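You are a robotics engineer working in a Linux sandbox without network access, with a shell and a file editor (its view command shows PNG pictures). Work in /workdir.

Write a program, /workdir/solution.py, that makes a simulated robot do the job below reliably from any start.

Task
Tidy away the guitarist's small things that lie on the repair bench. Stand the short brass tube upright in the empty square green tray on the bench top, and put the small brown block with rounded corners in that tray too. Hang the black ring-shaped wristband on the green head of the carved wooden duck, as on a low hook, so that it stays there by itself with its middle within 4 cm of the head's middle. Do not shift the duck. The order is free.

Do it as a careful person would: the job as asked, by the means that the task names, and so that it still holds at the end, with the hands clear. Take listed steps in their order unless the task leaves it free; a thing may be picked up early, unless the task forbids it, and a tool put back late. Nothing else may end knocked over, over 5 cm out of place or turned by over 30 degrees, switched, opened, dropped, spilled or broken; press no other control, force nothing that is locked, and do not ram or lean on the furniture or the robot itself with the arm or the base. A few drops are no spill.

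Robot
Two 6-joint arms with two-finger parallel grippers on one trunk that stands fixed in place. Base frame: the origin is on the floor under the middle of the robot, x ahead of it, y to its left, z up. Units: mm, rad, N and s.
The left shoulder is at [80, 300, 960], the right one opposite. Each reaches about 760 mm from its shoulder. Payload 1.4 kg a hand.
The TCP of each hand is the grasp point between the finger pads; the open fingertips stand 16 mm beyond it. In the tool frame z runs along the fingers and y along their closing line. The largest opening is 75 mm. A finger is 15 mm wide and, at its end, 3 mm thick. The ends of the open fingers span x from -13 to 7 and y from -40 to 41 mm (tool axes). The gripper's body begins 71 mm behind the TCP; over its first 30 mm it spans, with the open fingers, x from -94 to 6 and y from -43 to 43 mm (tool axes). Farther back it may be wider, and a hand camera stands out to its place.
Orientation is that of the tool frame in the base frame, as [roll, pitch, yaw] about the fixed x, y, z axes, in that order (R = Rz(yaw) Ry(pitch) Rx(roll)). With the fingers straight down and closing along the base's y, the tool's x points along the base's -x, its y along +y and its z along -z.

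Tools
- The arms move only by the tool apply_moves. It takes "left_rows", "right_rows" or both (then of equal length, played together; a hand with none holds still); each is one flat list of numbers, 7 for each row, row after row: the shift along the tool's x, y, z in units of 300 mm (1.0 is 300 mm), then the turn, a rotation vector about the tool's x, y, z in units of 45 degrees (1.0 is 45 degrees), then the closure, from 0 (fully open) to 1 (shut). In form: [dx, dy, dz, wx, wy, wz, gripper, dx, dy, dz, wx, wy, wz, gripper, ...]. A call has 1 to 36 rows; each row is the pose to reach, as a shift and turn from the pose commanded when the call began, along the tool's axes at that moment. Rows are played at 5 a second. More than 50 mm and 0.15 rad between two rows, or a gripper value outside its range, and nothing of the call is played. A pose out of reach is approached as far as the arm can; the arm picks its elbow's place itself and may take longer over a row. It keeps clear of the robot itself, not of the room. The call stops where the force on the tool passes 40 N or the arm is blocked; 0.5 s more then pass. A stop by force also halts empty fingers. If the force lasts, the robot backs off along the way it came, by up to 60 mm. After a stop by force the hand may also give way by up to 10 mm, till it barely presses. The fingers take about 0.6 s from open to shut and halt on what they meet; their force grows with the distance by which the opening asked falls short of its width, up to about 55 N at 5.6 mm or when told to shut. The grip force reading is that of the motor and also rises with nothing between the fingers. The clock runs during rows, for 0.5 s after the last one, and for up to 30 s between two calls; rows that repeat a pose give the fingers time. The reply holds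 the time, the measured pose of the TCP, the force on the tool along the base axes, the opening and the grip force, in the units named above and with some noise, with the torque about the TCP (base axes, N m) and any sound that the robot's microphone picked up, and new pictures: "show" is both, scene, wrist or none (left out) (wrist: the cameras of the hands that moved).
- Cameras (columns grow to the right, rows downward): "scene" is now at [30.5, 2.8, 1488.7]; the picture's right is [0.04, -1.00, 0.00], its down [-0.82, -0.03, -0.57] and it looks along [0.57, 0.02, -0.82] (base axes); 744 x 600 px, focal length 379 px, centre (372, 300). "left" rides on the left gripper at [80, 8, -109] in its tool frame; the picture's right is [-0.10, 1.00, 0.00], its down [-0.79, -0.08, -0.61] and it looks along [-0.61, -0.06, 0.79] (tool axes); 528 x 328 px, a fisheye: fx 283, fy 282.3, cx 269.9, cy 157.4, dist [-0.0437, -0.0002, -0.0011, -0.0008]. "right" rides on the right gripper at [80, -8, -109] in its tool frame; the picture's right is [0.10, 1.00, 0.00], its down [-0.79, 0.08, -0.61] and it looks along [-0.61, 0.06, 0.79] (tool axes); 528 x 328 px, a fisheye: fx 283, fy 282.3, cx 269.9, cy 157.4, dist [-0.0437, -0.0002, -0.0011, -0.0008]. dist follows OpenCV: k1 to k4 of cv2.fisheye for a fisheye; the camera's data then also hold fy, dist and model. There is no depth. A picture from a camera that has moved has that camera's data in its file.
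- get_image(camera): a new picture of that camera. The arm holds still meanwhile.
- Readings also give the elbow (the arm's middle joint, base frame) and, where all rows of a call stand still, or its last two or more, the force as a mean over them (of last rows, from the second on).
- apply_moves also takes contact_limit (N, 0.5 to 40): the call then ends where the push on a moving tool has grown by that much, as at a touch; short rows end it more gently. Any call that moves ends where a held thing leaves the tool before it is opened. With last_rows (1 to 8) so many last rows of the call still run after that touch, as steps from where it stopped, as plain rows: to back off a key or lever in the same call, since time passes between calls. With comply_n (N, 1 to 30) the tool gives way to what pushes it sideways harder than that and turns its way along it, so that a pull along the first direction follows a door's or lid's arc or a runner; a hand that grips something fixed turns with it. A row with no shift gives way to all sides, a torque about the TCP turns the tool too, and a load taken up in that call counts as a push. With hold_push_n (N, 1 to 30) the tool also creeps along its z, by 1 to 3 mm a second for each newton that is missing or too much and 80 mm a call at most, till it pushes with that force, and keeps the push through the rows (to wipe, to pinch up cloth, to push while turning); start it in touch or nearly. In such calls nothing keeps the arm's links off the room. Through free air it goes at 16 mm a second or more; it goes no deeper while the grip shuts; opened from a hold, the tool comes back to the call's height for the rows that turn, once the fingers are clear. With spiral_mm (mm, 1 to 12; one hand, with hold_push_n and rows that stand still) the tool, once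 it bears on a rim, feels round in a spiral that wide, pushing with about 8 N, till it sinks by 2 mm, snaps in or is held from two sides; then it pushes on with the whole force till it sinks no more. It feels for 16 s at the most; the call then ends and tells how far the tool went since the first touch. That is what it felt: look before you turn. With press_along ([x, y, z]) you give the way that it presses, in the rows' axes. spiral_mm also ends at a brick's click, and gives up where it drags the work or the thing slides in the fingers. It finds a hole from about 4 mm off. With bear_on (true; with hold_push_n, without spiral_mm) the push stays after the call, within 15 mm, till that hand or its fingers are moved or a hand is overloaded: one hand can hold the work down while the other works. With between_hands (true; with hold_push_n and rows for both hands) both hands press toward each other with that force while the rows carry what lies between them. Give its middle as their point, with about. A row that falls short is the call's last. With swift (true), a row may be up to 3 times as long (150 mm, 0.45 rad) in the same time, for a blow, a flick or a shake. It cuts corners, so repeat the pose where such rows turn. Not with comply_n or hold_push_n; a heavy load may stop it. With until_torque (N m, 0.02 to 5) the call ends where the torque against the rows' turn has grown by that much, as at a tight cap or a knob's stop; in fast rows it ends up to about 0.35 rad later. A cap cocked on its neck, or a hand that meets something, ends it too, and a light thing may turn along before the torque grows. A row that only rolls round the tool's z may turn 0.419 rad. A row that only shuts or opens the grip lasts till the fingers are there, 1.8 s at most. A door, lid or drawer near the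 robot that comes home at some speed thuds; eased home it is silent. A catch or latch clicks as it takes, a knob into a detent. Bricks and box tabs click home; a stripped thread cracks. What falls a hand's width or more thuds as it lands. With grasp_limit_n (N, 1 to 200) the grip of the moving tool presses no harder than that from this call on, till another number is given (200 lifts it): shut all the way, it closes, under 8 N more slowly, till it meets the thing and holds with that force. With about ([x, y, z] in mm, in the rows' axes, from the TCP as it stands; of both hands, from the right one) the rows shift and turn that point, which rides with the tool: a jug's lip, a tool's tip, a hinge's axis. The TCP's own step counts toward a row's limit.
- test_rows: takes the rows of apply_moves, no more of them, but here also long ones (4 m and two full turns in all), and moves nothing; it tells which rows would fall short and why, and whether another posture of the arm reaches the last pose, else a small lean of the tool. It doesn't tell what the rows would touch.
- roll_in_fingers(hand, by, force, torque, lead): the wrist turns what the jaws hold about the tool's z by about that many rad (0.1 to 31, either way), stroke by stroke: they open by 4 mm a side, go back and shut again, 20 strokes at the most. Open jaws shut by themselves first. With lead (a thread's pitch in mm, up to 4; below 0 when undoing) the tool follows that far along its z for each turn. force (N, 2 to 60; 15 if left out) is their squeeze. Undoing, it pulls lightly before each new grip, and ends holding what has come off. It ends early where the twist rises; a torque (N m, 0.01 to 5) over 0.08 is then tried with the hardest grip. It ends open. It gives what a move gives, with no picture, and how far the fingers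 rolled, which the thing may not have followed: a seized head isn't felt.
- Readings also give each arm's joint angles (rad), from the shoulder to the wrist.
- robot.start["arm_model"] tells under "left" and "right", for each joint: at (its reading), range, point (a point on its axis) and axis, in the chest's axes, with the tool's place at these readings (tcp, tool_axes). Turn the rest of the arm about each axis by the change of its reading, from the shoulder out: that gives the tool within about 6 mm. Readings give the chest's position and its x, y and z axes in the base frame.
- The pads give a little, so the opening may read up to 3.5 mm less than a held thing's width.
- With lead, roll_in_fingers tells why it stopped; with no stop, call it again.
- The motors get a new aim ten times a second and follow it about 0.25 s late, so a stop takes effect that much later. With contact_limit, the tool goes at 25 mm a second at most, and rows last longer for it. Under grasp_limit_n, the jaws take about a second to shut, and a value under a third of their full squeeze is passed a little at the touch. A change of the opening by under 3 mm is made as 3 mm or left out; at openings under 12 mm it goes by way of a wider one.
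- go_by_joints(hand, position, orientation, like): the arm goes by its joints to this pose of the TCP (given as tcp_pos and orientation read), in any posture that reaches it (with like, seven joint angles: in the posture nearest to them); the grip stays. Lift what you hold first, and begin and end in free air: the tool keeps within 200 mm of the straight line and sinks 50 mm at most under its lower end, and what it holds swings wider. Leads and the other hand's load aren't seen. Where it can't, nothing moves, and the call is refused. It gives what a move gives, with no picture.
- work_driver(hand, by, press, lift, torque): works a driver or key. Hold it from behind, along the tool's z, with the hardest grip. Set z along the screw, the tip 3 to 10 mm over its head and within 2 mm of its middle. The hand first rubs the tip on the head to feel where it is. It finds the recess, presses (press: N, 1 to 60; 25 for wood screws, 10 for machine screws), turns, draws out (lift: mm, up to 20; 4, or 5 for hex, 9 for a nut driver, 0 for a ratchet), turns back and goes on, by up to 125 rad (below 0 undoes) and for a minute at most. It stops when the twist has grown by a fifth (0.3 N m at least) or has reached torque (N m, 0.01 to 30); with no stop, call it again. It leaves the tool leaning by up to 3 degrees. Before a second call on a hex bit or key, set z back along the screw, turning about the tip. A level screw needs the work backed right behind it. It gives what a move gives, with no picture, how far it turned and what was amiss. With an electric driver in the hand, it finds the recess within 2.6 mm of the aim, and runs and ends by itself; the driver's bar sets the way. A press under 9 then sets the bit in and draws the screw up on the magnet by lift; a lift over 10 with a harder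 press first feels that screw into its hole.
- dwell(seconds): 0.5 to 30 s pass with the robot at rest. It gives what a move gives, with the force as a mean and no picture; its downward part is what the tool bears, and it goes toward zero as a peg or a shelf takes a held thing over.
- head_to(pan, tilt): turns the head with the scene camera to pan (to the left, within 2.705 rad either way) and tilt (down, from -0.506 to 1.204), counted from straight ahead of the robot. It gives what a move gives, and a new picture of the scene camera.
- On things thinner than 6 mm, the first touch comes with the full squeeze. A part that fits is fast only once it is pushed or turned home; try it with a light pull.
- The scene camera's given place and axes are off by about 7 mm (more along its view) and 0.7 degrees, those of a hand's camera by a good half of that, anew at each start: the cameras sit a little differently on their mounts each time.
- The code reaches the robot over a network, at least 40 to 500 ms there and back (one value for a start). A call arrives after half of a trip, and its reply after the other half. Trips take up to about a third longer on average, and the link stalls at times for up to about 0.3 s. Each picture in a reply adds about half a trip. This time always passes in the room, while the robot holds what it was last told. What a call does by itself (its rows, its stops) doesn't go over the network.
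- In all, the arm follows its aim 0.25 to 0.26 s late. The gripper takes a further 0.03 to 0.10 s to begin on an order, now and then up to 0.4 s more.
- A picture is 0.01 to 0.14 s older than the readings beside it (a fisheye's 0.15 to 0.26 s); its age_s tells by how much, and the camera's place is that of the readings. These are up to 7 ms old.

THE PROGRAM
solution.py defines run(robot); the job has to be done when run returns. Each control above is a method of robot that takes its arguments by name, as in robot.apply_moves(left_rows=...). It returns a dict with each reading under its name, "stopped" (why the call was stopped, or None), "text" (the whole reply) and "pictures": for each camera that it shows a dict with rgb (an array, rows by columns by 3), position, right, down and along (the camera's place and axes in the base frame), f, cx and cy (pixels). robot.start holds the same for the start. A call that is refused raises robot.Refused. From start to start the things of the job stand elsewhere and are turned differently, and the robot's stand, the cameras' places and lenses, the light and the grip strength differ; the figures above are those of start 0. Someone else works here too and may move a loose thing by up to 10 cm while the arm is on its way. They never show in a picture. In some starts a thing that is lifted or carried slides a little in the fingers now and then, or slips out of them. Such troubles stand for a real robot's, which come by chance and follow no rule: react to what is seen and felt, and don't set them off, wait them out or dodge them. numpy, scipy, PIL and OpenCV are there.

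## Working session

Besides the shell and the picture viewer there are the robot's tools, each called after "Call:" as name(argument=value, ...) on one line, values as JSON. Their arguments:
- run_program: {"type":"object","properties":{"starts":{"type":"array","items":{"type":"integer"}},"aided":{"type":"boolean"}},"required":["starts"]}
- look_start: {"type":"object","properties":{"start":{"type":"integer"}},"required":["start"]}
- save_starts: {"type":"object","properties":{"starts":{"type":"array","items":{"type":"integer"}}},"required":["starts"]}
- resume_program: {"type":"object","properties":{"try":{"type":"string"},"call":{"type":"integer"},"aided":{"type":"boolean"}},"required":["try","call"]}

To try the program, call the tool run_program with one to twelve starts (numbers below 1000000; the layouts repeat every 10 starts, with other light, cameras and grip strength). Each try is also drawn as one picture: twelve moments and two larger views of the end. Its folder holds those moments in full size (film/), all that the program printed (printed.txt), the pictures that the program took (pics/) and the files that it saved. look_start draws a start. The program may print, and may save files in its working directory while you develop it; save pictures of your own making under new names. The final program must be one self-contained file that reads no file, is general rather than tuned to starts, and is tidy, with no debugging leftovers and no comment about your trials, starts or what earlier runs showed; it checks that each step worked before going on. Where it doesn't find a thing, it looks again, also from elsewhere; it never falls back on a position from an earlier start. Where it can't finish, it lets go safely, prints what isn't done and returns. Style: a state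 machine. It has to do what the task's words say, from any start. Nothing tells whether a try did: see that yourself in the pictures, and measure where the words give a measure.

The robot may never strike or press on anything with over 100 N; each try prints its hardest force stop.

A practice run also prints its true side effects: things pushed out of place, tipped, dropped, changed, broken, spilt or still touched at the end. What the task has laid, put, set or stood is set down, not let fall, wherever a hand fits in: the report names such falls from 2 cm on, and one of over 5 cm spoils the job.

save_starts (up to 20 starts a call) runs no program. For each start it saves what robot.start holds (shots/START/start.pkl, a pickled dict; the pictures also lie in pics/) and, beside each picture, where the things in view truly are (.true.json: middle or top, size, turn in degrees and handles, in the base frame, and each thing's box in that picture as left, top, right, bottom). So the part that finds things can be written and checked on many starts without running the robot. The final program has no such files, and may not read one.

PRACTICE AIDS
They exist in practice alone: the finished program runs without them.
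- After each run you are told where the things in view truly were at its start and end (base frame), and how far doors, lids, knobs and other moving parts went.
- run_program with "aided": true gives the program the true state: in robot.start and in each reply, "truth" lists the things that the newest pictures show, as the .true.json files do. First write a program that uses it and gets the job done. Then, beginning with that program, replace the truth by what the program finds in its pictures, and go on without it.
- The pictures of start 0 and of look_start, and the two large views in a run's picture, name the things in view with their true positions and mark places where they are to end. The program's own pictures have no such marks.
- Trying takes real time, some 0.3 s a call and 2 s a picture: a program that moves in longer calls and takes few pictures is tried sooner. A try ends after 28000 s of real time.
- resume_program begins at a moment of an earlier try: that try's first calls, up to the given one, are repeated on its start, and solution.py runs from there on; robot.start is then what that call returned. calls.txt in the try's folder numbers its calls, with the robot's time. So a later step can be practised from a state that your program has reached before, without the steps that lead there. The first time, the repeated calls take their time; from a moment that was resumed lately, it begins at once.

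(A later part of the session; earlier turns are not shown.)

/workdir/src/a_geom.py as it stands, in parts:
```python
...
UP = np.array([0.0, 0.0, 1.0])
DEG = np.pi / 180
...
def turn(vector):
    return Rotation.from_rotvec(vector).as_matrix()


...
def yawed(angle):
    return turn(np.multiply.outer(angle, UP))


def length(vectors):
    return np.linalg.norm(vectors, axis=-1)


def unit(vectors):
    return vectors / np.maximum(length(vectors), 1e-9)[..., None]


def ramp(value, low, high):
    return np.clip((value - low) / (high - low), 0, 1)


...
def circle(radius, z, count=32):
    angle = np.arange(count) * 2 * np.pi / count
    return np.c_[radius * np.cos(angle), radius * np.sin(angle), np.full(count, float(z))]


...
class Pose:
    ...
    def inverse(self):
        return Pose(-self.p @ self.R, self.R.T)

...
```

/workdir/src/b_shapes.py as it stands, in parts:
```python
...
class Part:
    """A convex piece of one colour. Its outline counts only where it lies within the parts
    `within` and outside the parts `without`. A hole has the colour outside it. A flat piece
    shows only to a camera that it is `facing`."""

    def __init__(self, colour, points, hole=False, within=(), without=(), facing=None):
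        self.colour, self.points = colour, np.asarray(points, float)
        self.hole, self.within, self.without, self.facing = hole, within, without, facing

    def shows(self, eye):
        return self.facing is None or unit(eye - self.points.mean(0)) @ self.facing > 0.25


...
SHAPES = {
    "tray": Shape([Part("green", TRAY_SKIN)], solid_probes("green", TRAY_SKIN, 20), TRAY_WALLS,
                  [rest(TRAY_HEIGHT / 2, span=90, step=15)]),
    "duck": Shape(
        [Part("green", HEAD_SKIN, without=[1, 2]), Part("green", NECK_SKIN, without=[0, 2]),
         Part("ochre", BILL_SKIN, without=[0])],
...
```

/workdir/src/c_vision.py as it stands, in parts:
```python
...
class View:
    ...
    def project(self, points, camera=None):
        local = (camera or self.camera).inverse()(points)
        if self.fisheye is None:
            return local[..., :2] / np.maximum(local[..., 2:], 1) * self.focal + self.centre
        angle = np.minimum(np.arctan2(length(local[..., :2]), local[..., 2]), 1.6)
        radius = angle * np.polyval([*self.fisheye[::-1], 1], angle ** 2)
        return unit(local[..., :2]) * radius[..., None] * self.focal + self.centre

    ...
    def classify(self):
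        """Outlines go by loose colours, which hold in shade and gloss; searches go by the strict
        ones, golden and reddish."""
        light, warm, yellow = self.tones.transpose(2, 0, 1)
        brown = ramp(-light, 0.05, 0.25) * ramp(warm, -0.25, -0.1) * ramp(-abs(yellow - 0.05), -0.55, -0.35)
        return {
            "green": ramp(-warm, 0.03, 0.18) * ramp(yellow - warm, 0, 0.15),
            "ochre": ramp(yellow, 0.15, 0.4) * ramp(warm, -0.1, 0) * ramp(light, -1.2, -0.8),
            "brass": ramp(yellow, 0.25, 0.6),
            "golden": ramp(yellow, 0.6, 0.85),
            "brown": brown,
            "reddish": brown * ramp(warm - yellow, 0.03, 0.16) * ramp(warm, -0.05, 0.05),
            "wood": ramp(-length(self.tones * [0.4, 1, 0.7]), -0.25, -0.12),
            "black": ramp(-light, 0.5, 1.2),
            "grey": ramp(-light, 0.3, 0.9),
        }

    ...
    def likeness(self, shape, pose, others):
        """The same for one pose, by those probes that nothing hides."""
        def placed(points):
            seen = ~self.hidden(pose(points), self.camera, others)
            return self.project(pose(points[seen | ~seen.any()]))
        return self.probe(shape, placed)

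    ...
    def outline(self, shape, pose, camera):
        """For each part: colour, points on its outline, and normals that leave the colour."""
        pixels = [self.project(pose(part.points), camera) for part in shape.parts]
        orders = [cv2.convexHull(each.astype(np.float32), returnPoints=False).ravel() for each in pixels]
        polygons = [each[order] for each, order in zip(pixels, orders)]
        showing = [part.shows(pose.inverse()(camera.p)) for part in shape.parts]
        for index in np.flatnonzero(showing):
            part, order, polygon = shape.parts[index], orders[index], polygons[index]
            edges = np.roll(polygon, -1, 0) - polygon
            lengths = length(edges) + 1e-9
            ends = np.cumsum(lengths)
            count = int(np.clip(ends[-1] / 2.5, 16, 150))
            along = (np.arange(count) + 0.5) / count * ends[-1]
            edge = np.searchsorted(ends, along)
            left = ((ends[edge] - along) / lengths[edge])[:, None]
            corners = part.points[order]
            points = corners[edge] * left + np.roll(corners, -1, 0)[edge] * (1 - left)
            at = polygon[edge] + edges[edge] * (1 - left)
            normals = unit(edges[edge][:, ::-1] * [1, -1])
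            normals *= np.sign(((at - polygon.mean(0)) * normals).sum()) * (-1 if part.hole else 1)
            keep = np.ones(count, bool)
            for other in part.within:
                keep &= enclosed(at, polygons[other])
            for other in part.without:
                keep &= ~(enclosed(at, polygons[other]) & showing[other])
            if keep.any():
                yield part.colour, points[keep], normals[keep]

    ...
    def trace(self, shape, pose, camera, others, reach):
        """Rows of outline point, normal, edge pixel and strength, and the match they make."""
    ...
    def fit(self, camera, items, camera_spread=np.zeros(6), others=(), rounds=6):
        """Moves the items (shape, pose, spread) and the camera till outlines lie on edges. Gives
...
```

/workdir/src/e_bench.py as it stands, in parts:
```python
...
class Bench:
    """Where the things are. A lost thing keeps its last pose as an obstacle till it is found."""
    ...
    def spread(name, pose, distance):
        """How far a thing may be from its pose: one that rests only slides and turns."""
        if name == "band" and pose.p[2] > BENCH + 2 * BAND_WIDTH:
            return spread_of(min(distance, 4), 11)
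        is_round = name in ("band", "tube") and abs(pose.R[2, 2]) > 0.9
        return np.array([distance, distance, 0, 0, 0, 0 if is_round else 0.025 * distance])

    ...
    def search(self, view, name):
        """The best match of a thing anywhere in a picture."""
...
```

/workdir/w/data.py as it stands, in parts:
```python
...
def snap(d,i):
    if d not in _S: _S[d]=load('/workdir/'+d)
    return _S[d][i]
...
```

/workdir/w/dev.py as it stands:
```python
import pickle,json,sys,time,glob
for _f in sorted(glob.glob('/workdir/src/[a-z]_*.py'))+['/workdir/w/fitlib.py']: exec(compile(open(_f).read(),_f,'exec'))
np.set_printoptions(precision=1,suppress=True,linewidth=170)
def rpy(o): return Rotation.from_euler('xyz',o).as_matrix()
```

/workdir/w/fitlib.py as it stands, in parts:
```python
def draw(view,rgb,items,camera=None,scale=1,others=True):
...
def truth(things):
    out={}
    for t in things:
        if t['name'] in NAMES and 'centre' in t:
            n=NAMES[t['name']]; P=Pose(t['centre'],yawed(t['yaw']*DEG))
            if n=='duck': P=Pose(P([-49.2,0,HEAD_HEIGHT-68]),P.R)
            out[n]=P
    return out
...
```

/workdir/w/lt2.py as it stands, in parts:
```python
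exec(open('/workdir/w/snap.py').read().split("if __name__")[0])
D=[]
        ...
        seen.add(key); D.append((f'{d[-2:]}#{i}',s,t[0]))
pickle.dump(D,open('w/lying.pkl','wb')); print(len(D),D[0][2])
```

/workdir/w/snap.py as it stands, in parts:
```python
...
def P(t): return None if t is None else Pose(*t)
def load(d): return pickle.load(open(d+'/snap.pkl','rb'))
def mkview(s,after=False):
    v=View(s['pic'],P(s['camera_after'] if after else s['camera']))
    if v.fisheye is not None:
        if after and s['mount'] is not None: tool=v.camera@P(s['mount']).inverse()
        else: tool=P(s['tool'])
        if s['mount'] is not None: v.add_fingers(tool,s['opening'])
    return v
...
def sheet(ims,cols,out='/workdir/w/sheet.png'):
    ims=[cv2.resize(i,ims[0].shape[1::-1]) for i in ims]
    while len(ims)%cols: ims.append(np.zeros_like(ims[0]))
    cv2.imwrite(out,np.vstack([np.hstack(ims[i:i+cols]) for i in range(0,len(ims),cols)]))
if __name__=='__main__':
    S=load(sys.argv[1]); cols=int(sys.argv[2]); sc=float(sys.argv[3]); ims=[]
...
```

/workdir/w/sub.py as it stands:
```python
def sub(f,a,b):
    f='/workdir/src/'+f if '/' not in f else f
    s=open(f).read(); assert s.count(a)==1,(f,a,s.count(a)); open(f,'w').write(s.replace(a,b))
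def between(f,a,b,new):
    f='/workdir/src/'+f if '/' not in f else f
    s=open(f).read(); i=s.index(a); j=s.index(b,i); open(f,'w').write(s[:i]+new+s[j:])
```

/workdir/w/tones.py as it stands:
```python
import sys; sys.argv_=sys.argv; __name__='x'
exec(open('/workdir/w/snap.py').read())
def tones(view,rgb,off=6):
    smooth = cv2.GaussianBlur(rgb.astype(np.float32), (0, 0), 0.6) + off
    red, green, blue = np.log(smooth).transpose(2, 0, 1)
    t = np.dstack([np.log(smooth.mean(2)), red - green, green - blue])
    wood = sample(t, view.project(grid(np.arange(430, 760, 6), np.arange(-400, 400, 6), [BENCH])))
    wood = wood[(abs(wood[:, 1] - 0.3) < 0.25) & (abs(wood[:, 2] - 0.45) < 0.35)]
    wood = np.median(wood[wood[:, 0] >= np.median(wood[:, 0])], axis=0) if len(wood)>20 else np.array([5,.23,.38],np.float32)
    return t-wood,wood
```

```bash
cd /workdir && cat w/data.py; cat > w/ev6.py <<'EOF'
# lying tube: search + tracking
exec(open('/workdir/w/snap.py').read().split("if __name__")[0])
D=pickle.load(open('w/lying.pkl','rb')); ims=[]; R=[]
for tag,s,t in D:
    v=mkview(s,True); T=truth(s['truth']); A={n:P(p) for n,p in s['after'].items()}
    k=[n for n in ('band','tray','duck') if n in T and n in A and n not in s['lost'] and length(A[n].p-T[n].p)<25]
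    off=np.mean([A[n].p-T[n].p for n in k],0)*[1,1,0] if k else 0
    p=Pose(np.r_[t['centre'][:2],862.5]+off,yawed(t['yaw']*DEG)@turn([0,90*DEG,0]))
    b=Bench(); b.poses={n:q for n,q in A.items() if n!='tube'}; b.lost=set(s['lost'])|{'tube'}; b.front=400
    if s['held']: v.screens+=[(so,P(s['mount']).inverse()@P(s['grip'])) for so in SHAPES[s['held']].solids]
    steep=unit(v.camera.p-p.p)[2]>.47
    m=b.search(v,'tube') if steep else v.fit(v.camera,[(SHAPES['tube'],p,Bench.spread('tube',p,6))],others=b.placed(b.lost))[1][0]
    if m.pose is None: print(tag,'none'); continue
    e=length(m.pose.p-p.p); a=np.arccos(min(1,abs(m.pose.R[:,2]@p.R[:,2])))/DEG; kind='scene' if v.fisheye is None else 'steep' if steep else 'flat'
    R.append((kind,m.quality,e,a,v.likeness(SHAPES['tube'],m.pose,b.placed(b.lost)),m.visible))
    if len(ims)<40 and (m.quality<.5 or e>7 or a>7) and m.visible>.3:
        im=draw(v,s['pic']['rgb'],[(SHAPES['tube'],m.pose)],scale=3); c=v.project(p.p)*3; w=int(3*130*v.focal[0]/length(v.camera.p-p.p))
        im=cv2.resize(cv2.getRectSubPix(im,(w,w),tuple(map(float,c))),(196,196),interpolation=cv2.INTER_AREA)
        if v.fisheye is not None: im=im[::-1,::-1].copy()
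        cv2.putText(im,f'{tag} {m.quality:.2f} {e:.0f} {a:.0f}',(4,14),0,0.5,(255,255,255),1); ims.append(im)
np.set_printoptions(precision=2,suppress=True)
for k in ('scene','steep','flat'):
    X=np.array([r[1:] for r in R if r[0]==k and r[5]>.3]); print(k,len(X),'q',np.percentile(X[:,0],[0,10,50]),'e',np.percentile(X[:,1],[50,90,100]),'a',np.percentile(X[:,2],[50,90,100]),'like',np.percentile(X[:,3],[0,10,50]))
if ims: sheet(ims,8)
EOF
(python3 w/ev1.py 012_ | grep tube; python3 w/ev3.py 012_ | grep -e tube -e block) 2>&1 | tail -30
```

```text
__name__='x'; exec(open('/workdir/w/tones.py').read())
LABELS=pickle.load(open('/workdir/w/labels.pkl','rb')); _S={}
def snap(d,i):
    if d not in _S: _S[d]=load('/workdir/'+d)
    return _S[d][i]
def tview(d,i):
    s=snap(d,i); l=LABELS[d,i]; v=View(s['pic'],P(l['camera']))
    if v.fisheye is not None and s['mount'] is not None: v.add_fingers(v.camera@P(s['mount']).inverse(),s['opening'])
    return s,l,v,{n:P(p) for n,p in l['poses'].items()}
def cases(pat=''):
    for (d,i),l in LABELS.items():
        if l and pat in d: yield (d,i)+tview(d,i)
def hold(s,v):
    if s['held'] and v.fisheye is not None: v.screens+=[(so,P(s['mount']).inverse()@P(s['grip'])) for so in SHAPES[s['held']].solids]
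Traceback (most recent call last):
  File "/workdir/w/ev3.py", line 14, in one
    t0=time.process_time(); m=b.search(v,n); t=time.process_time()-t0
                              ~~~~~~~~^^^^^
  File "/workdir/src/e_bench.py", line 78, in search
    for poses in self.guesses(view, name):
                 ~~~~~~~~~~~~^^^^^^^^^^^^
  File "/workdir/src/e_bench.py", line 63, in guesses
    places = grid(np.arange(self.front, 790, 4), np.arange(-480, 480, 4), [BENCH])
                  ~~~~~~~~~^^^^^^^^^^^^^^^^^^^^
TypeError: unsupported operand type(s) for -: 'int' and 'NoneType'
"""

The above exception was the direct cause of the following exception:

Traceback (most recent call last):
  File "/workdir/w/ev3.py", line 22, in <module>
    with Pool(2) as pool: R=sum(pool.map(one,[k for k,l in LABELS.items() if l and (len(sys.argv)<2 or sys.argv[1] in k[0])],1),[])
                                ~~~~~~~~^^^^^^^^^^^^^^^^^^^^^^^^^^^^^^^^^^^^^^^^^^^^^^^^^^^^^^^^^^^^^^^^^^^^^^^^^^^^^^^^^^^^^^^
TypeError: unsupported operand type(s) for -: 'int' and 'NoneType'
```

```bash
cd /workdir && sed -i 's/b=Bench(); b.poses/b=Bench(); b.front=T["tray"].p[0]-200 if "tray" in T else 400; b.poses/' w/ev3.py && (python3 w/ev1.py 012_ | tail -20; python3 w/ev3.py 012_ ) 2>&1 | tail -50
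```

```text
band_hung/near      15 q [0.34 0.36 0.47 0.51] err [0.9 2.9 6.1] false [0.12 0.34 0.44 0.48]
band_hung/scene     24 q [0.59 0.61 0.67 0.71] err [1.4 2.8 4.3] false [0.08 0.22 0.54 0.56]
block/far           17 q [0.69 0.71 0.81 0.87] err [0.2 0.7 1. ] false [0.09 0.22 0.34 0.44]
block/near         144 q [0.45 0.57 0.64 0.75] err [0.2 1.  2.8] false [0.08 0.3  0.41 0.59]
block/scene         67 q [0.79 0.79 0.81 0.87] err [0.4 0.7 0.9] false [0.09 0.24 0.28 0.34]
block_tray/far       9 q [0.43 0.44 0.49 0.63] err [0.7 1.  1. ] false [0.04 0.25 0.32 0.35]
block_tray/near      2 q [0.75 0.76 0.78 0.84] err [0.2 0.3 0.3] false [0.01 0.01 0.01 0.01]
block_tray/scene     3 q [0.61 0.61 0.61 0.61] err [0.9 1.2 1.2] false [0.04 0.13 0.14 0.15]
duck/far            25 q [0.48 0.51 0.53 0.55] err [3.  6.9 9.2] false [0.02 0.49 0.56 0.57]
duck/near           53 q [0.34 0.36 0.42 0.62] err [0.1 2.9 7.6] false [0.01 0.19 0.22 0.42]
duck/scene          70 q [0.63 0.65 0.68 0.72] err [0.4 0.7 1. ] false [0.03 0.12 0.21 0.24]
tray/far           122 q [0.68 0.75 0.8  0.84] err [0.4 1.4 3.2] false [0.2  0.36 0.46 0.79]
tray/near          119 q [0.53 0.66 0.7  0.77] err [ 0.1  0.7 18.7] false [0.19 0.34 0.46 0.53]
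tray/scene          70 q [0.84 0.85 0.88 0.9 ] err [0.4 0.5 0.6] false [0.19 0.28 0.41 0.52]
tube/far            38 q [0.44 0.49 0.58 0.75] err [0.9 1.4 2.6] false [0.02 0.22 0.36 0.53]
tube/near           66 q [0.37 0.43 0.56 0.66] err [0.1 0.5 3.3] false [0.06 0.29 0.38 0.41]
tube/scene          44 q [0.72 0.72 0.73 0.75] err [0.2 0.3 1.5] false [0.07 0.21 0.22 0.23]
tube_tray/far       62 q [0.3  0.33 0.45 0.53] err [ 1.5  5.2 13.4] false [0.08 0.47 0.61 0.69]
tube_tray/near      29 q [0.32 0.36 0.45 0.77] err [0.1 2.9 9.5] false [0.1  0.26 0.31 0.37]
tube_tray/scene     26 q [0.68 0.69 0.7  0.77] err [0.7 0.9 1. ] false [0.13 0.35 0.39 0.47]
band/scene        22 q [0.53 0.59 0.67] err [0.3 0.4 0.7] up 0.0 false [0.03 0.03 0.07] like [0.79 0.84 0.88] f 0
band_hung/scene   11 q [0.71 0.71 0.72] err [0.6 1.4 1.4] up 2.0 false [0.   0.   0.03] like [0.56 0.58 0.59] f 0
band_hung/wrist    6 q [0.62 0.62 0.65] err [0.1 0.4 0.5] up 0.0 false [0.34 0.41 0.41] like [0.72 0.74 0.78] f 0.97
block/scene       33 q [0.6  0.86 0.87] err [ 0.4  0.8 10.2] up 90.0 false [0.28 0.44 0.47] like [0.57 0.66 0.71] f 0.51
block/wrist        2 q [0.87 0.87 0.88] err [0.2 0.3 0.3] up 0.0 false [0.36 0.44 0.49] like [0.61 0.63 0.73] f 0.52
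duck/scene        33 q [0.65 0.68 0.71] err [0.6 0.8 1.1] up 0.0 false [0.   0.   0.44] like [1.49 1.57 1.58] f 1.04
duck/wrist         6 q [0.67 0.69 0.73] err [0.2 0.2 0.3] up 0.0 false [0.22 0.28 0.28] like [0.85 1.05 1.31] f 0
tray/scene        33 q [0.86 0.89 0.91] err [0.5 0.6 1.5] up 0.0 false [0. 0. 0.] like [0.78 0.79 0.81] f 0
tray/wrist none visible; false 0.22007501272633603
tube/scene        33 q [0.56 0.65 0.76] err [0.4 1.1 1.2] up 0.0 false [0. 0. 0.] like [0.39 0.45 0.5 ] f 0
tube/wrist none visible; false 0.1608602023671085
FALSE block/scene 12_start22 0 0.46 0.47 [724. 335. 875.]
FALSE duck/scene 12_start23 0 0.44 1.04 [608. -66. 965.]
MISS block/scene 12_start23 30 [ 0.64  0.6  10.23 90.  ]
FALSE block/scene 12_start24 9 0.45 0.47 [727. 331. 875.]
FALSE block/scene 12_start24 27 0.44 0.51 [726. 338. 875.]
FALSE block/scene 12_start27 0 0.47 0.46 [785. -46. 875.]
FALSE block/wrist 12_start27 24 0.49 0.45 [767. -96. 875.]
FALSE block/scene 12_start27 42 0.44 0.47 [ 784. -120.  875.]
```

```bash
cd /workdir && cat > /tmp/e.py <<'EOF'
exec(open('/workdir/w/sub.py').read())
sub('c_vision.py','''            "brass": ramp(yellow, 0.25, 0.6),
            "golden": ramp(yellow, 0.6, 0.85),
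''','''            "brass": np.maximum(ramp(yellow, 0.25, 0.6), golden),
            "golden": np.maximum(ramp(yellow, 0.6, 0.85), golden),
''')
sub('c_vision.py','''        return {
            "green"''','''        golden = ramp(yellow - warm + 0.3 * light, 0.09, 0.2) * ramp(warm, -0.2, -0.12) * ramp(yellow, 0.08, 0.18)
        return {
            "green"''')
EOF
python3 /tmp/e.py; for c in "(0, 0, 2)" "(0.3, -1, 3)" "(0, 0, 4)" "(0.6, -2, 4)"; do sed -i "s/\"brass\": ([^)]*), \"brown\"/\"brass\": $c, \"brown\"/" src/c_vision.py; echo $c; python3 w/ev6.py;  python3 w/ev1.py 012_ | grep tube; done
```

```text
(0, 0, 2)
47#27 none
48#31 none
48#33 none
scene 12 q [0.1  0.19 0.39] e [ 1.15  8.56 22.6 ] a [88.92 89.99 90.  ] like [0.34 0.35 0.53]
steep 28 q [0.02 0.24 0.43] e [ 2.19  6.05 26.29] a [89.14 89.77 90.  ] like [0.21 0.34 0.54]
flat 29 q [0.   0.01 0.06] e [4.9  7.04 8.76] a [ 2.86  9.44 11.79] like [0.   0.06 0.35]
tube/far            38 q [0.47 0.49 0.58 0.75] err [0.9 1.4 2.7] false [0.02 0.22 0.37 0.53]
tube/near           66 q [0.38 0.46 0.56 0.67] err [0.1 0.5 3.2] false [0.07 0.29 0.39 0.43]
tube/scene          44 q [0.72 0.72 0.73 0.75] err [0.2 0.3 1.5] false [0.07 0.21 0.22 0.23]
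tube_tray/far       62 q [0.3  0.37 0.45 0.54] err [ 1.5  5.4 13.4] false [0.08 0.48 0.61 0.71]
tube_tray/near      29 q [0.32 0.36 0.45 0.77] err [0.1 2.6 8.9] false [0.1  0.26 0.31 0.37]
tube_tray/scene     26 q [0.69 0.69 0.7  0.77] err [0.7 0.9 0.9] false [0.13 0.35 0.39 0.47]
(0.3, -1, 3)
47#27 none
48#31 none
48#33 none
scene 12 q [0.2  0.29 0.48] e [1.83 4.16 6.14] a [85.11 88.74 89.81] like [0.34 0.37 0.54]
steep 28 q [0.01 0.27 0.48] e [ 2.61  5.76 26.92] a [88.83 89.93 90.  ] like [0.2  0.34 0.51]
flat 29 q [0.   0.02 0.07] e [ 4.85  8.73 13.24] a [ 3.77 11.2  12.88] like [0.   0.08 0.34]
tube/far            38 q [0.49 0.5  0.58 0.77] err [0.9 1.3 3.4] false [0.04 0.34 0.5  0.54]
tube/near           66 q [0.35 0.51 0.57 0.67] err [0.1 0.5 3.4] false [0.07 0.33 0.46 0.47]
tube/scene          44 q [0.73 0.73 0.74 0.76] err [0.3 0.4 1.5] false [0.08 0.21 0.22 0.23]
tube_tray/far       62 q [0.3  0.38 0.48 0.56] err [ 1.7  5.4 13.4] false [0.11 0.48 0.63 0.71]
tube_tray/near      29 q [0.3  0.38 0.46 0.79] err [ 0.1  1.8 11.2] false [0.11 0.28 0.32 0.41]
tube_tray/scene     26 q [0.71 0.71 0.73 0.79] err [0.6 0.9 1. ] false [0.13 0.36 0.39 0.47]
(0, 0, 4)
47#27 none
48#31 none
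48#33 none
scene 12 q [0.15 0.21 0.48] e [ 1.45  8.27 21.69] a [85.85 89.39 90.  ] like [0.35 0.37 0.58]
steep 28 q [0.02 0.25 0.49] e [ 2.5   5.45 27.39] a [89.11 89.88 90.  ] like [0.21 0.33 0.52]
flat 29 q [0.   0.02 0.09] e [ 5.55  9.66 13.16] a [ 3.74 10.64 11.44] like [0.   0.08 0.34]
tube/far            38 q [0.5  0.51 0.62 0.79] err [0.9 1.4 3.5] false [0.08 0.37 0.53 0.55]
tube/near           66 q [0.39 0.53 0.59 0.69] err [0.1 0.6 3.2] false [0.11 0.38 0.51 0.52]
tube/scene          44 q [0.72 0.73 0.74 0.76] err [0.3 0.4 1.5] false [0.09 0.21 0.23 0.23]
tube_tray/far       62 q [0.31 0.4  0.48 0.57] err [ 1.8  5.2 13.4] false [0.12 0.48 0.61 0.7 ]
tube_tray/near      29 q [0.38 0.4  0.47 0.84] err [ 0.2  2.  10.1] false [0.11 0.31 0.34 0.45]
tube_tray/scene     26 q [0.7  0.71 0.72 0.79] err [0.6 0.8 0.9] false [0.14 0.39 0.43 0.47]
(0.6, -2, 4)
47#27 none
48#31 none
48#33 none
scene 12 q [0.18 0.29 0.51] e [1.88 4.27 6.18] a [85.94 89.44 89.86] like [0.3  0.37 0.53]
steep 28 q [0.01 0.3  0.51] e [ 2.9   5.22 28.24] a [88.79 89.91 90.  ] like [0.18 0.35 0.5 ]
flat 29 q [0.   0.02 0.09] e [ 4.71  8.6  12.84] a [ 4.08 11.33 14.64] like [0.   0.08 0.34]
tube/far            38 q [0.49 0.51 0.58 0.79] err [0.8 1.3 4.1] false [0.03 0.38 0.53 0.55]
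tube/near           66 q [0.35 0.54 0.58 0.68] err [0.1 0.5 4. ] false [0.08 0.28 0.48 0.57]
tube/scene          44 q [0.73 0.74 0.74 0.76] err [0.3 0.4 1.5] false [0.08 0.21 0.23 0.23]
tube_tray/far       62 q [0.3  0.4  0.5  0.57] err [ 1.7  5.3 13.4] false [0.1  0.47 0.61 0.71]
tube_tray/near      29 q [0.29 0.38 0.46 0.81] err [ 0.2  2.3 14.7] false [0.11 0.28 0.32 0.39]
tube_tray/scene     26 q [0.71 0.71 0.72 0.79] err [0.5 0.9 1.1] false [0.13 0.36 0.39 0.47]
```

```bash
cd /workdir && sed -i "s/yawed(t\['yaw'\]\*DEG)@turn/yawed((t['yaw']+90)*DEG)@turn/" w/ev6.py; sed -i "s/\"brass\": ([^)]*), \"brown\"/\"brass\": (0.3, -1, 3.5), \"brown\"/" src/c_vision.py; python3 w/ev6.py
```

```text
47#27 none
48#31 none
48#33 none
scene 12 q [0.14 0.24 0.49] e [ 1.83  7.27 21.28] a [ 3.14 20.81 90.  ] like [0.35 0.39 0.52]
steep 28 q [0.02 0.28 0.49] e [ 2.78  5.73 26.61] a [ 1.43  9.36 90.  ] like [0.21 0.34 0.51]
flat 29 q [0.17 0.25 0.4 ] e [ 3.7   7.04 12.98] a [1.39 2.72 3.33] like [0.07 0.2  0.57]
```

View /workdir/w/sheet.png

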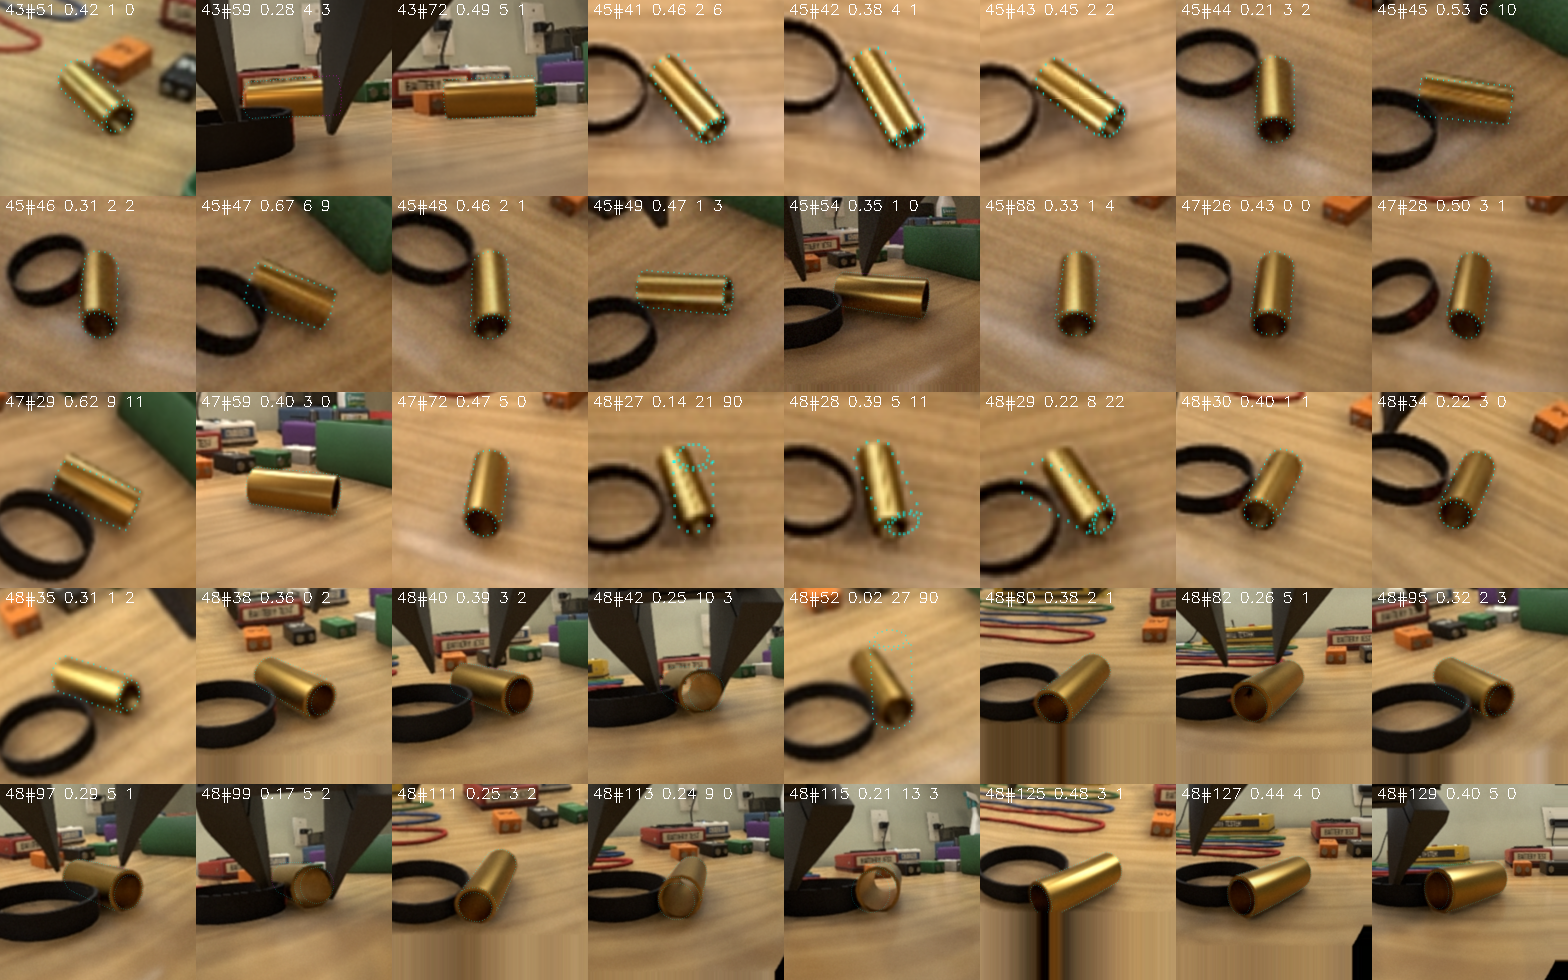

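```bash
cd /workdir && cat > /tmp/e.py <<'EOF'
exec(open('/workdir/w/sub.py').read())
sub('b_shapes.py','''A flat piece
    shows only to a camera that it is `facing`."""''','''An opening
    looks dark only while it is `facing` both upward and the camera."""''')
sub('b_shapes.py','''    def shows(self, eye):
        return self.facing is None or unit(eye - self.points.mean(0)) @ self.facing > 0.25
''','''    def shows(self, pose, eye):
        directions = np.array([UP, unit(eye - pose(self.points.mean(0)))])
        return self.facing is None or (directions @ pose.R @ self.facing).min() > 0.25
''')
sub('c_vision.py','part.shows(pose.inverse()(camera.p))','part.shows(pose, camera.p)')
EOF
python3 /tmp/e.py; for c in "(0, 0, 3)" "(0.3, -1, 3.5)" "(0, 0, 5)" "(-0.5, 0, 4)" "(-1, 0, 4)"; do sed -i "s/\"brass\": ([^)]*), \"brown\"/\"brass\": $c, \"brown\"/" src/c_vision.py; echo $c; python3 w/ev6.py | grep -v none; done
```

```text
(0, 0, 3)
scene 12 q [0.13 0.35 0.44] e [ 2.24  5.64 20.76] a [ 3.06 12.24 90.  ] like [0.33 0.38 0.55]
steep 28 q [0.02 0.29 0.49] e [ 2.11  5.75 25.65] a [ 1.05  9.26 90.  ] like [0.21 0.35 0.53]
flat 29 q [0.28 0.37 0.49] e [2.31 4.92 6.58] a [1.44 4.3  5.96] like [0.   0.19 0.58]
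(0.3, -1, 3.5)
scene 12 q [0.11 0.35 0.47] e [ 2.06  3.64 20.52] a [ 1.33  4.69 90.  ] like [0.31 0.36 0.55]
steep 28 q [0.02 0.28 0.5 ] e [ 2.23  5.73 26.61] a [ 1.45  9.36 90.  ] like [0.21 0.37 0.52]
flat 29 q [0.28 0.34 0.49] e [2.38 4.83 6.55] a [1.47 3.29 6.03] like [0.03 0.2  0.58]
(0, 0, 5)
scene 12 q [0.14 0.37 0.5 ] e [ 2.39  7.61 20.29] a [ 3.3  11.79 90.  ] like [0.35 0.38 0.56]
steep 28 q [0.02 0.3  0.53] e [ 2.19  5.34 26.68] a [ 0.99  8.59 90.  ] like [0.21 0.36 0.52]
flat 29 q [0.27 0.38 0.5 ] e [2.23 4.83 6.58] a [1.47 3.45 4.84] like [-0.    0.18  0.58]
(-0.5, 0, 4)
scene 12 q [0.13 0.35 0.49] e [ 2.21  6.33 21.13] a [ 2.67 12.94 90.  ] like [0.33 0.39 0.55]
steep 28 q [0.02 0.22 0.52] e [ 2.44  7.6  26.89] a [ 1.02 11.57 90.  ] like [0.22 0.35 0.52]
flat 29 q [0.31 0.38 0.49] e [2.32 4.99 6.63] a [1.45 3.7  4.58] like [0.01 0.19 0.58]
(-1, 0, 4)
scene 12 q [0.12 0.35 0.49] e [ 1.47  4.56 21.37] a [ 0.91  9.6  90.  ] like [0.31 0.38 0.55]
steep 28 q [0.01 0.23 0.52] e [ 2.54  7.34 34.8 ] a [ 1.25 12.2  90.  ] like [0.23 0.35 0.52]
flat 29 q [0.29 0.37 0.49] e [2.33 5.   6.64] a [1.38 4.61 6.25] like [-0.    0.2   0.58]
```

```bash
cd /workdir && sed -i "s/\"brass\": ([^)]*), \"brown\"/\"brass\": (0.3, -1, 4), \"brown\"/" src/c_vision.py; cat > w/lt4.py <<'EOF'
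exec(open('/workdir/w/snap.py').read().split("if __name__")[0])
D=pickle.load(open('w/lying.pkl','rb')); ims=[]; want=sys.argv[1:]
rows=[[],[],[]]
for tag,s,t in D:
    if tag not in want: continue
    v=mkview(s,True); T=truth(s['truth']); A={n:P(p) for n,p in s['after'].items()}
    k=[n for n in ('band','tray','duck') if n in T and n in A and n not in s['lost'] and length(A[n].p-T[n].p)<25]
    off=np.mean([A[n].p-T[n].p for n in k],0)*[1,1,0] if k else 0
    p=Pose(np.r_[t['centre'][:2],862.5]+off,yawed((t['yaw']+90)*DEG)@turn([0,90*DEG,0]))
    b=Bench(); b.poses={n:q for n,q in A.items() if n!='tube'}; b.lost=set(s['lost'])|{'tube'}; b.front=400
    m=v.fit(v.camera,[(SHAPES['tube'],p,Bench.spread('tube',p,4))],others=b.placed(b.lost))[1][0]
    r,_=v.trace(SHAPES['tube'],m.pose,v.camera,b.placed(b.lost),2)
    c=v.project(p.p); w=int(100*v.focal[0]/length(v.camera.p-p.p)); sc=196/w; o=np.round(c-w/2).astype(int)
    for k,img in enumerate([s['pic']['rgb'][...,::-1],np.repeat((v.colours['brass']*255).astype(np.uint8)[...,None],3,2),np.repeat((v.colours['golden']*255).astype(np.uint8)[...,None],3,2)]):
        im=cv2.warpAffine(np.ascontiguousarray(img),np.float32([[sc,0,-o[0]*sc],[0,sc,-o[1]*sc]]),(196,196))
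        if k==0:
            for x in r: cv2.circle(im,tuple(((x[5:7]-o)*sc).round().astype(int)),1,(0,int(255*x[7]),255-int(255*x[7])),-1)
        if k==1:
            for x in r: cv2.circle(im,tuple(((v.project(m.pose(x[:3]))-o)*sc).round().astype(int)),1,(255,0,0),-1)
        if v.fisheye is not None: im=im[::-1,::-1].copy()
        if k==0: cv2.putText(im,f'{tag} {m.quality:.2f} {v.likeness(SHAPES["tube"],m.pose,b.placed(b.lost)):.2f}',(4,14),0,0.5,(255,255,255),1)
        rows[k].append(im)
sheet(sum(rows,[]),len(rows[0]))
EOF
python3 w/lt4.py 45#41 45#44 47#26 48#27 48#31 48#34 48#52 48#40
```

```text
(no output)
```

View /workdir/w/sheet.png

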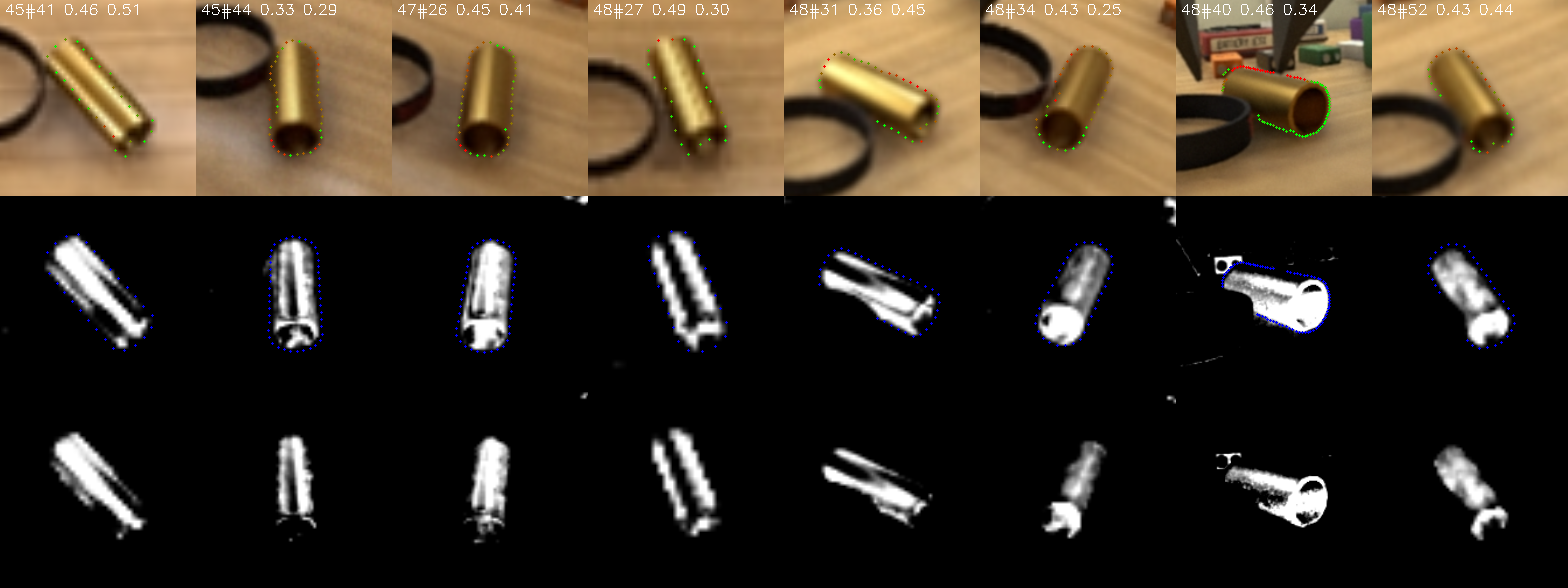

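```bash
cd /workdir && cat > /tmp/v.sh <<'EOF'
# $1 golden expr, $2 brass ramp
python3 - "$1" "$2" <<'PY'
import re,sys
f='/workdir/src/c_vision.py'; s=open(f).read()
s=re.sub(r'        golden = .*\n',f'        golden = {sys.argv[1]}\n',s)
s=re.sub(r'"brass": np.maximum\(.*\n',f'"brass": np.maximum({sys.argv[2]}, golden),\n',s)
open(f,'w').write(s)
PY
echo "== $1 | $2"; python3 w/ev6.py | grep -v none; python3 w/ev1.py 012_ | grep -e 'tube/near' -e 'tube/far' -e tube_tray/near
EOF
G1="ramp(yellow - warm + 0.3 * light, 0.08, 0.18) * ramp(warm, -0.25, -0.17)"
G2="ramp(yellow - 0.6 * warm + 0.2 * light, 0.07, 0.16) * ramp(warm, -0.25, -0.17)"
bash /tmp/v.sh "$G1" "ramp(yellow, 0.25, 0.6)"; bash /tmp/v.sh "$G1" "ramp(yellow, 0.1, 0.3)";  bash /tmp/v.sh "$G2" "ramp(yellow, 0.1, 0.3)"; bash /tmp/v.sh "$G2" "ramp(yellow, 0.05, 0.2)"
```

```text
== ramp(yellow - warm + 0.3 * light, 0.08, 0.18) * ramp(warm, -0.25, -0.17) | ramp(yellow, 0.25, 0.6)
scene 12 q [0.46 0.48 0.53] e [1.2  2.16 3.23] a [1.5  5.17 8.08] like [0.64 0.64 0.68]
steep 31 q [0.26 0.37 0.54] e [ 1.62  6.28 10.18] a [ 1.01  8.8  12.67] like [0.34 0.47 0.63]
flat 29 q [0.3  0.38 0.5 ] e [2.54 4.77 6.48] a [1.41 3.92 4.95] like [0.03 0.2  0.6 ]
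tube/far            38 q [0.49 0.51 0.62 0.79] err [0.9 1.3 4.5] false [0.06 0.38 0.53 0.56]
tube/near           66 q [0.37 0.5  0.59 0.69] err [0.1 0.5 3.1] false [0.1  0.32 0.5  0.55]
tube_tray/near      29 q [0.33 0.39 0.46 0.83] err [ 0.1  2.3 12.4] false [0.11 0.28 0.34 0.49]
== ramp(yellow - warm + 0.3 * light, 0.08, 0.18) * ramp(warm, -0.25, -0.17) | ramp(yellow, 0.1, 0.3)
scene 12 q [0.55 0.58 0.61] e [0.93 2.56 3.05] a [1.5  5.2  5.99] like [0.6  0.61 0.69]
steep 31 q [0.32 0.59 0.68] e [1.41 5.18 9.8 ] a [ 0.91  7.47 12.86] like [0.33 0.47 0.62]
flat 29 q [0.36 0.48 0.56] e [2.61 4.91 6.53] a [1.34 3.32 7.6 ] like [0.04 0.17 0.6 ]
tube/far            38 q [0.51 0.52 0.72 0.83] err [0.9 1.6 3. ] false [0.09 0.4  0.57 0.65]
tube/near           66 q [0.45 0.62 0.72 0.82] err [0.1 0.6 2.2] false [0.09 0.3  0.47 0.54]
tube_tray/near      29 q [0.51 0.57 0.66 0.84] err [0.1 1.2 2.5] false [0.15 0.33 0.39 0.48]
== ramp(yellow - 0.6 * warm + 0.2 * light, 0.07, 0.16) * ramp(warm, -0.25, -0.17) | ramp(yellow, 0.1, 0.3)
scene 12 q [0.57 0.58 0.63] e [1.11 2.46 2.85] a [1.93 4.46 5.4 ] like [0.66 0.67 0.76]
steep 31 q [0.41 0.59 0.7 ] e [ 1.67  9.01 13.8 ] a [ 1.24  6.8  32.65] like [0.48 0.65 0.71]
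flat 29 q [0.37 0.48 0.56] e [2.65 4.91 6.62] a [1.34 3.33 7.6 ] like [0.21 0.43 0.68]
tube/far            38 q [0.51 0.52 0.73 0.83] err [0.9 1.6 3.4] false [0.09 0.4  0.57 0.67]
tube/near           66 q [0.45 0.62 0.73 0.82] err [0.1 0.6 2.3] false [0.09 0.3  0.47 0.54]
tube_tray/near      29 q [0.51 0.57 0.66 0.84] err [0.1 1.3 2.5] false [0.14 0.33 0.38 0.47]
== ramp(yellow - 0.6 * warm + 0.2 * light, 0.07, 0.16) * ramp(warm, -0.25, -0.17) | ramp(yellow, 0.05, 0.2)
scene 12 q [0.58 0.6  0.65] e [1.22 1.98 2.48] a [1.72 4.53 5.56] like [0.66 0.67 0.77]
steep 31 q [0.43 0.61 0.73] e [ 1.46  8.28 12.36] a [0.88 4.51 8.75] like [0.51 0.64 0.72]
flat 29 q [0.44 0.49 0.6 ] e [2.69 4.91 6.6 ] a [1.15 3.76 7.41] like [0.21 0.47 0.68]
tube/far            38 q [0.51 0.53 0.75 0.83] err [0.9 1.7 3.3] false [0.1  0.41 0.57 0.69]
tube/near           66 q [0.46 0.63 0.74 0.83] err [0.1 0.6 2.3] false [0.09 0.3  0.46 0.54]
tube_tray/near      29 q [0.56 0.63 0.76 0.84] err [0.1 1.4 1.8] false [0.16 0.31 0.41 0.51]
```

```bash
cd /workdir && python3 - <<'EOF'
exec(open('/workdir/w/sub.py').read())
sub('c_vision.py','"brass": np.maximum(ramp(yellow, 0.05, 0.2), golden),','"brass": ramp(yellow, 0.05, 0.2),')
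EOF
python3 w/ev6.py; python3 w/ev3.py 012_ | grep -e tube -e block
```

```text
scene 12 q [0.59 0.59 0.64] e [1.67 2.18 2.81] a [2.09 5.4  7.32] like [0.65 0.65 0.76]
steep 31 q [0.43 0.59 0.7 ] e [ 1.48  8.27 12.36] a [ 1.    5.89 11.97] like [0.49 0.64 0.71]
flat 29 q [0.46 0.49 0.59] e [2.68 4.91 6.72] a [1.15 3.64 7.41] like [0.21 0.47 0.68]
block/scene       33 q [0.6  0.86 0.87] err [ 0.4  0.8 10.2] up 90.0 false [0.28 0.44 0.47] like [0.57 0.66 0.71] f 0.51
block/wrist        2 q [0.87 0.87 0.88] err [0.2 0.3 0.3] up 0.0 false [0.36 0.44 0.49] like [0.61 0.63 0.73] f 0.52
tube/scene        33 q [0.76 0.77 0.81] err [0.3 1.1 1.7] up 0.0 false [0.   0.   0.29] like [0.52 0.54 0.6 ] f 0
tube/wrist none visible; false 0.2974526407099522
FALSE block/scene 12_start22 0 0.46 0.47 [724. 335. 875.]
MISS block/scene 12_start23 30 [ 0.64  0.6  10.23 90.  ]
FALSE block/scene 12_start24 9 0.45 0.47 [727. 331. 875.]
FALSE block/scene 12_start24 27 0.44 0.51 [726. 338. 875.]
FALSE block/scene 12_start27 0 0.47 0.46 [785. -46. 875.]
FALSE block/wrist 12_start27 24 0.49 0.45 [767. -96. 875.]
FALSE block/scene 12_start27 42 0.44 0.47 [ 784. -120.  875.]
```

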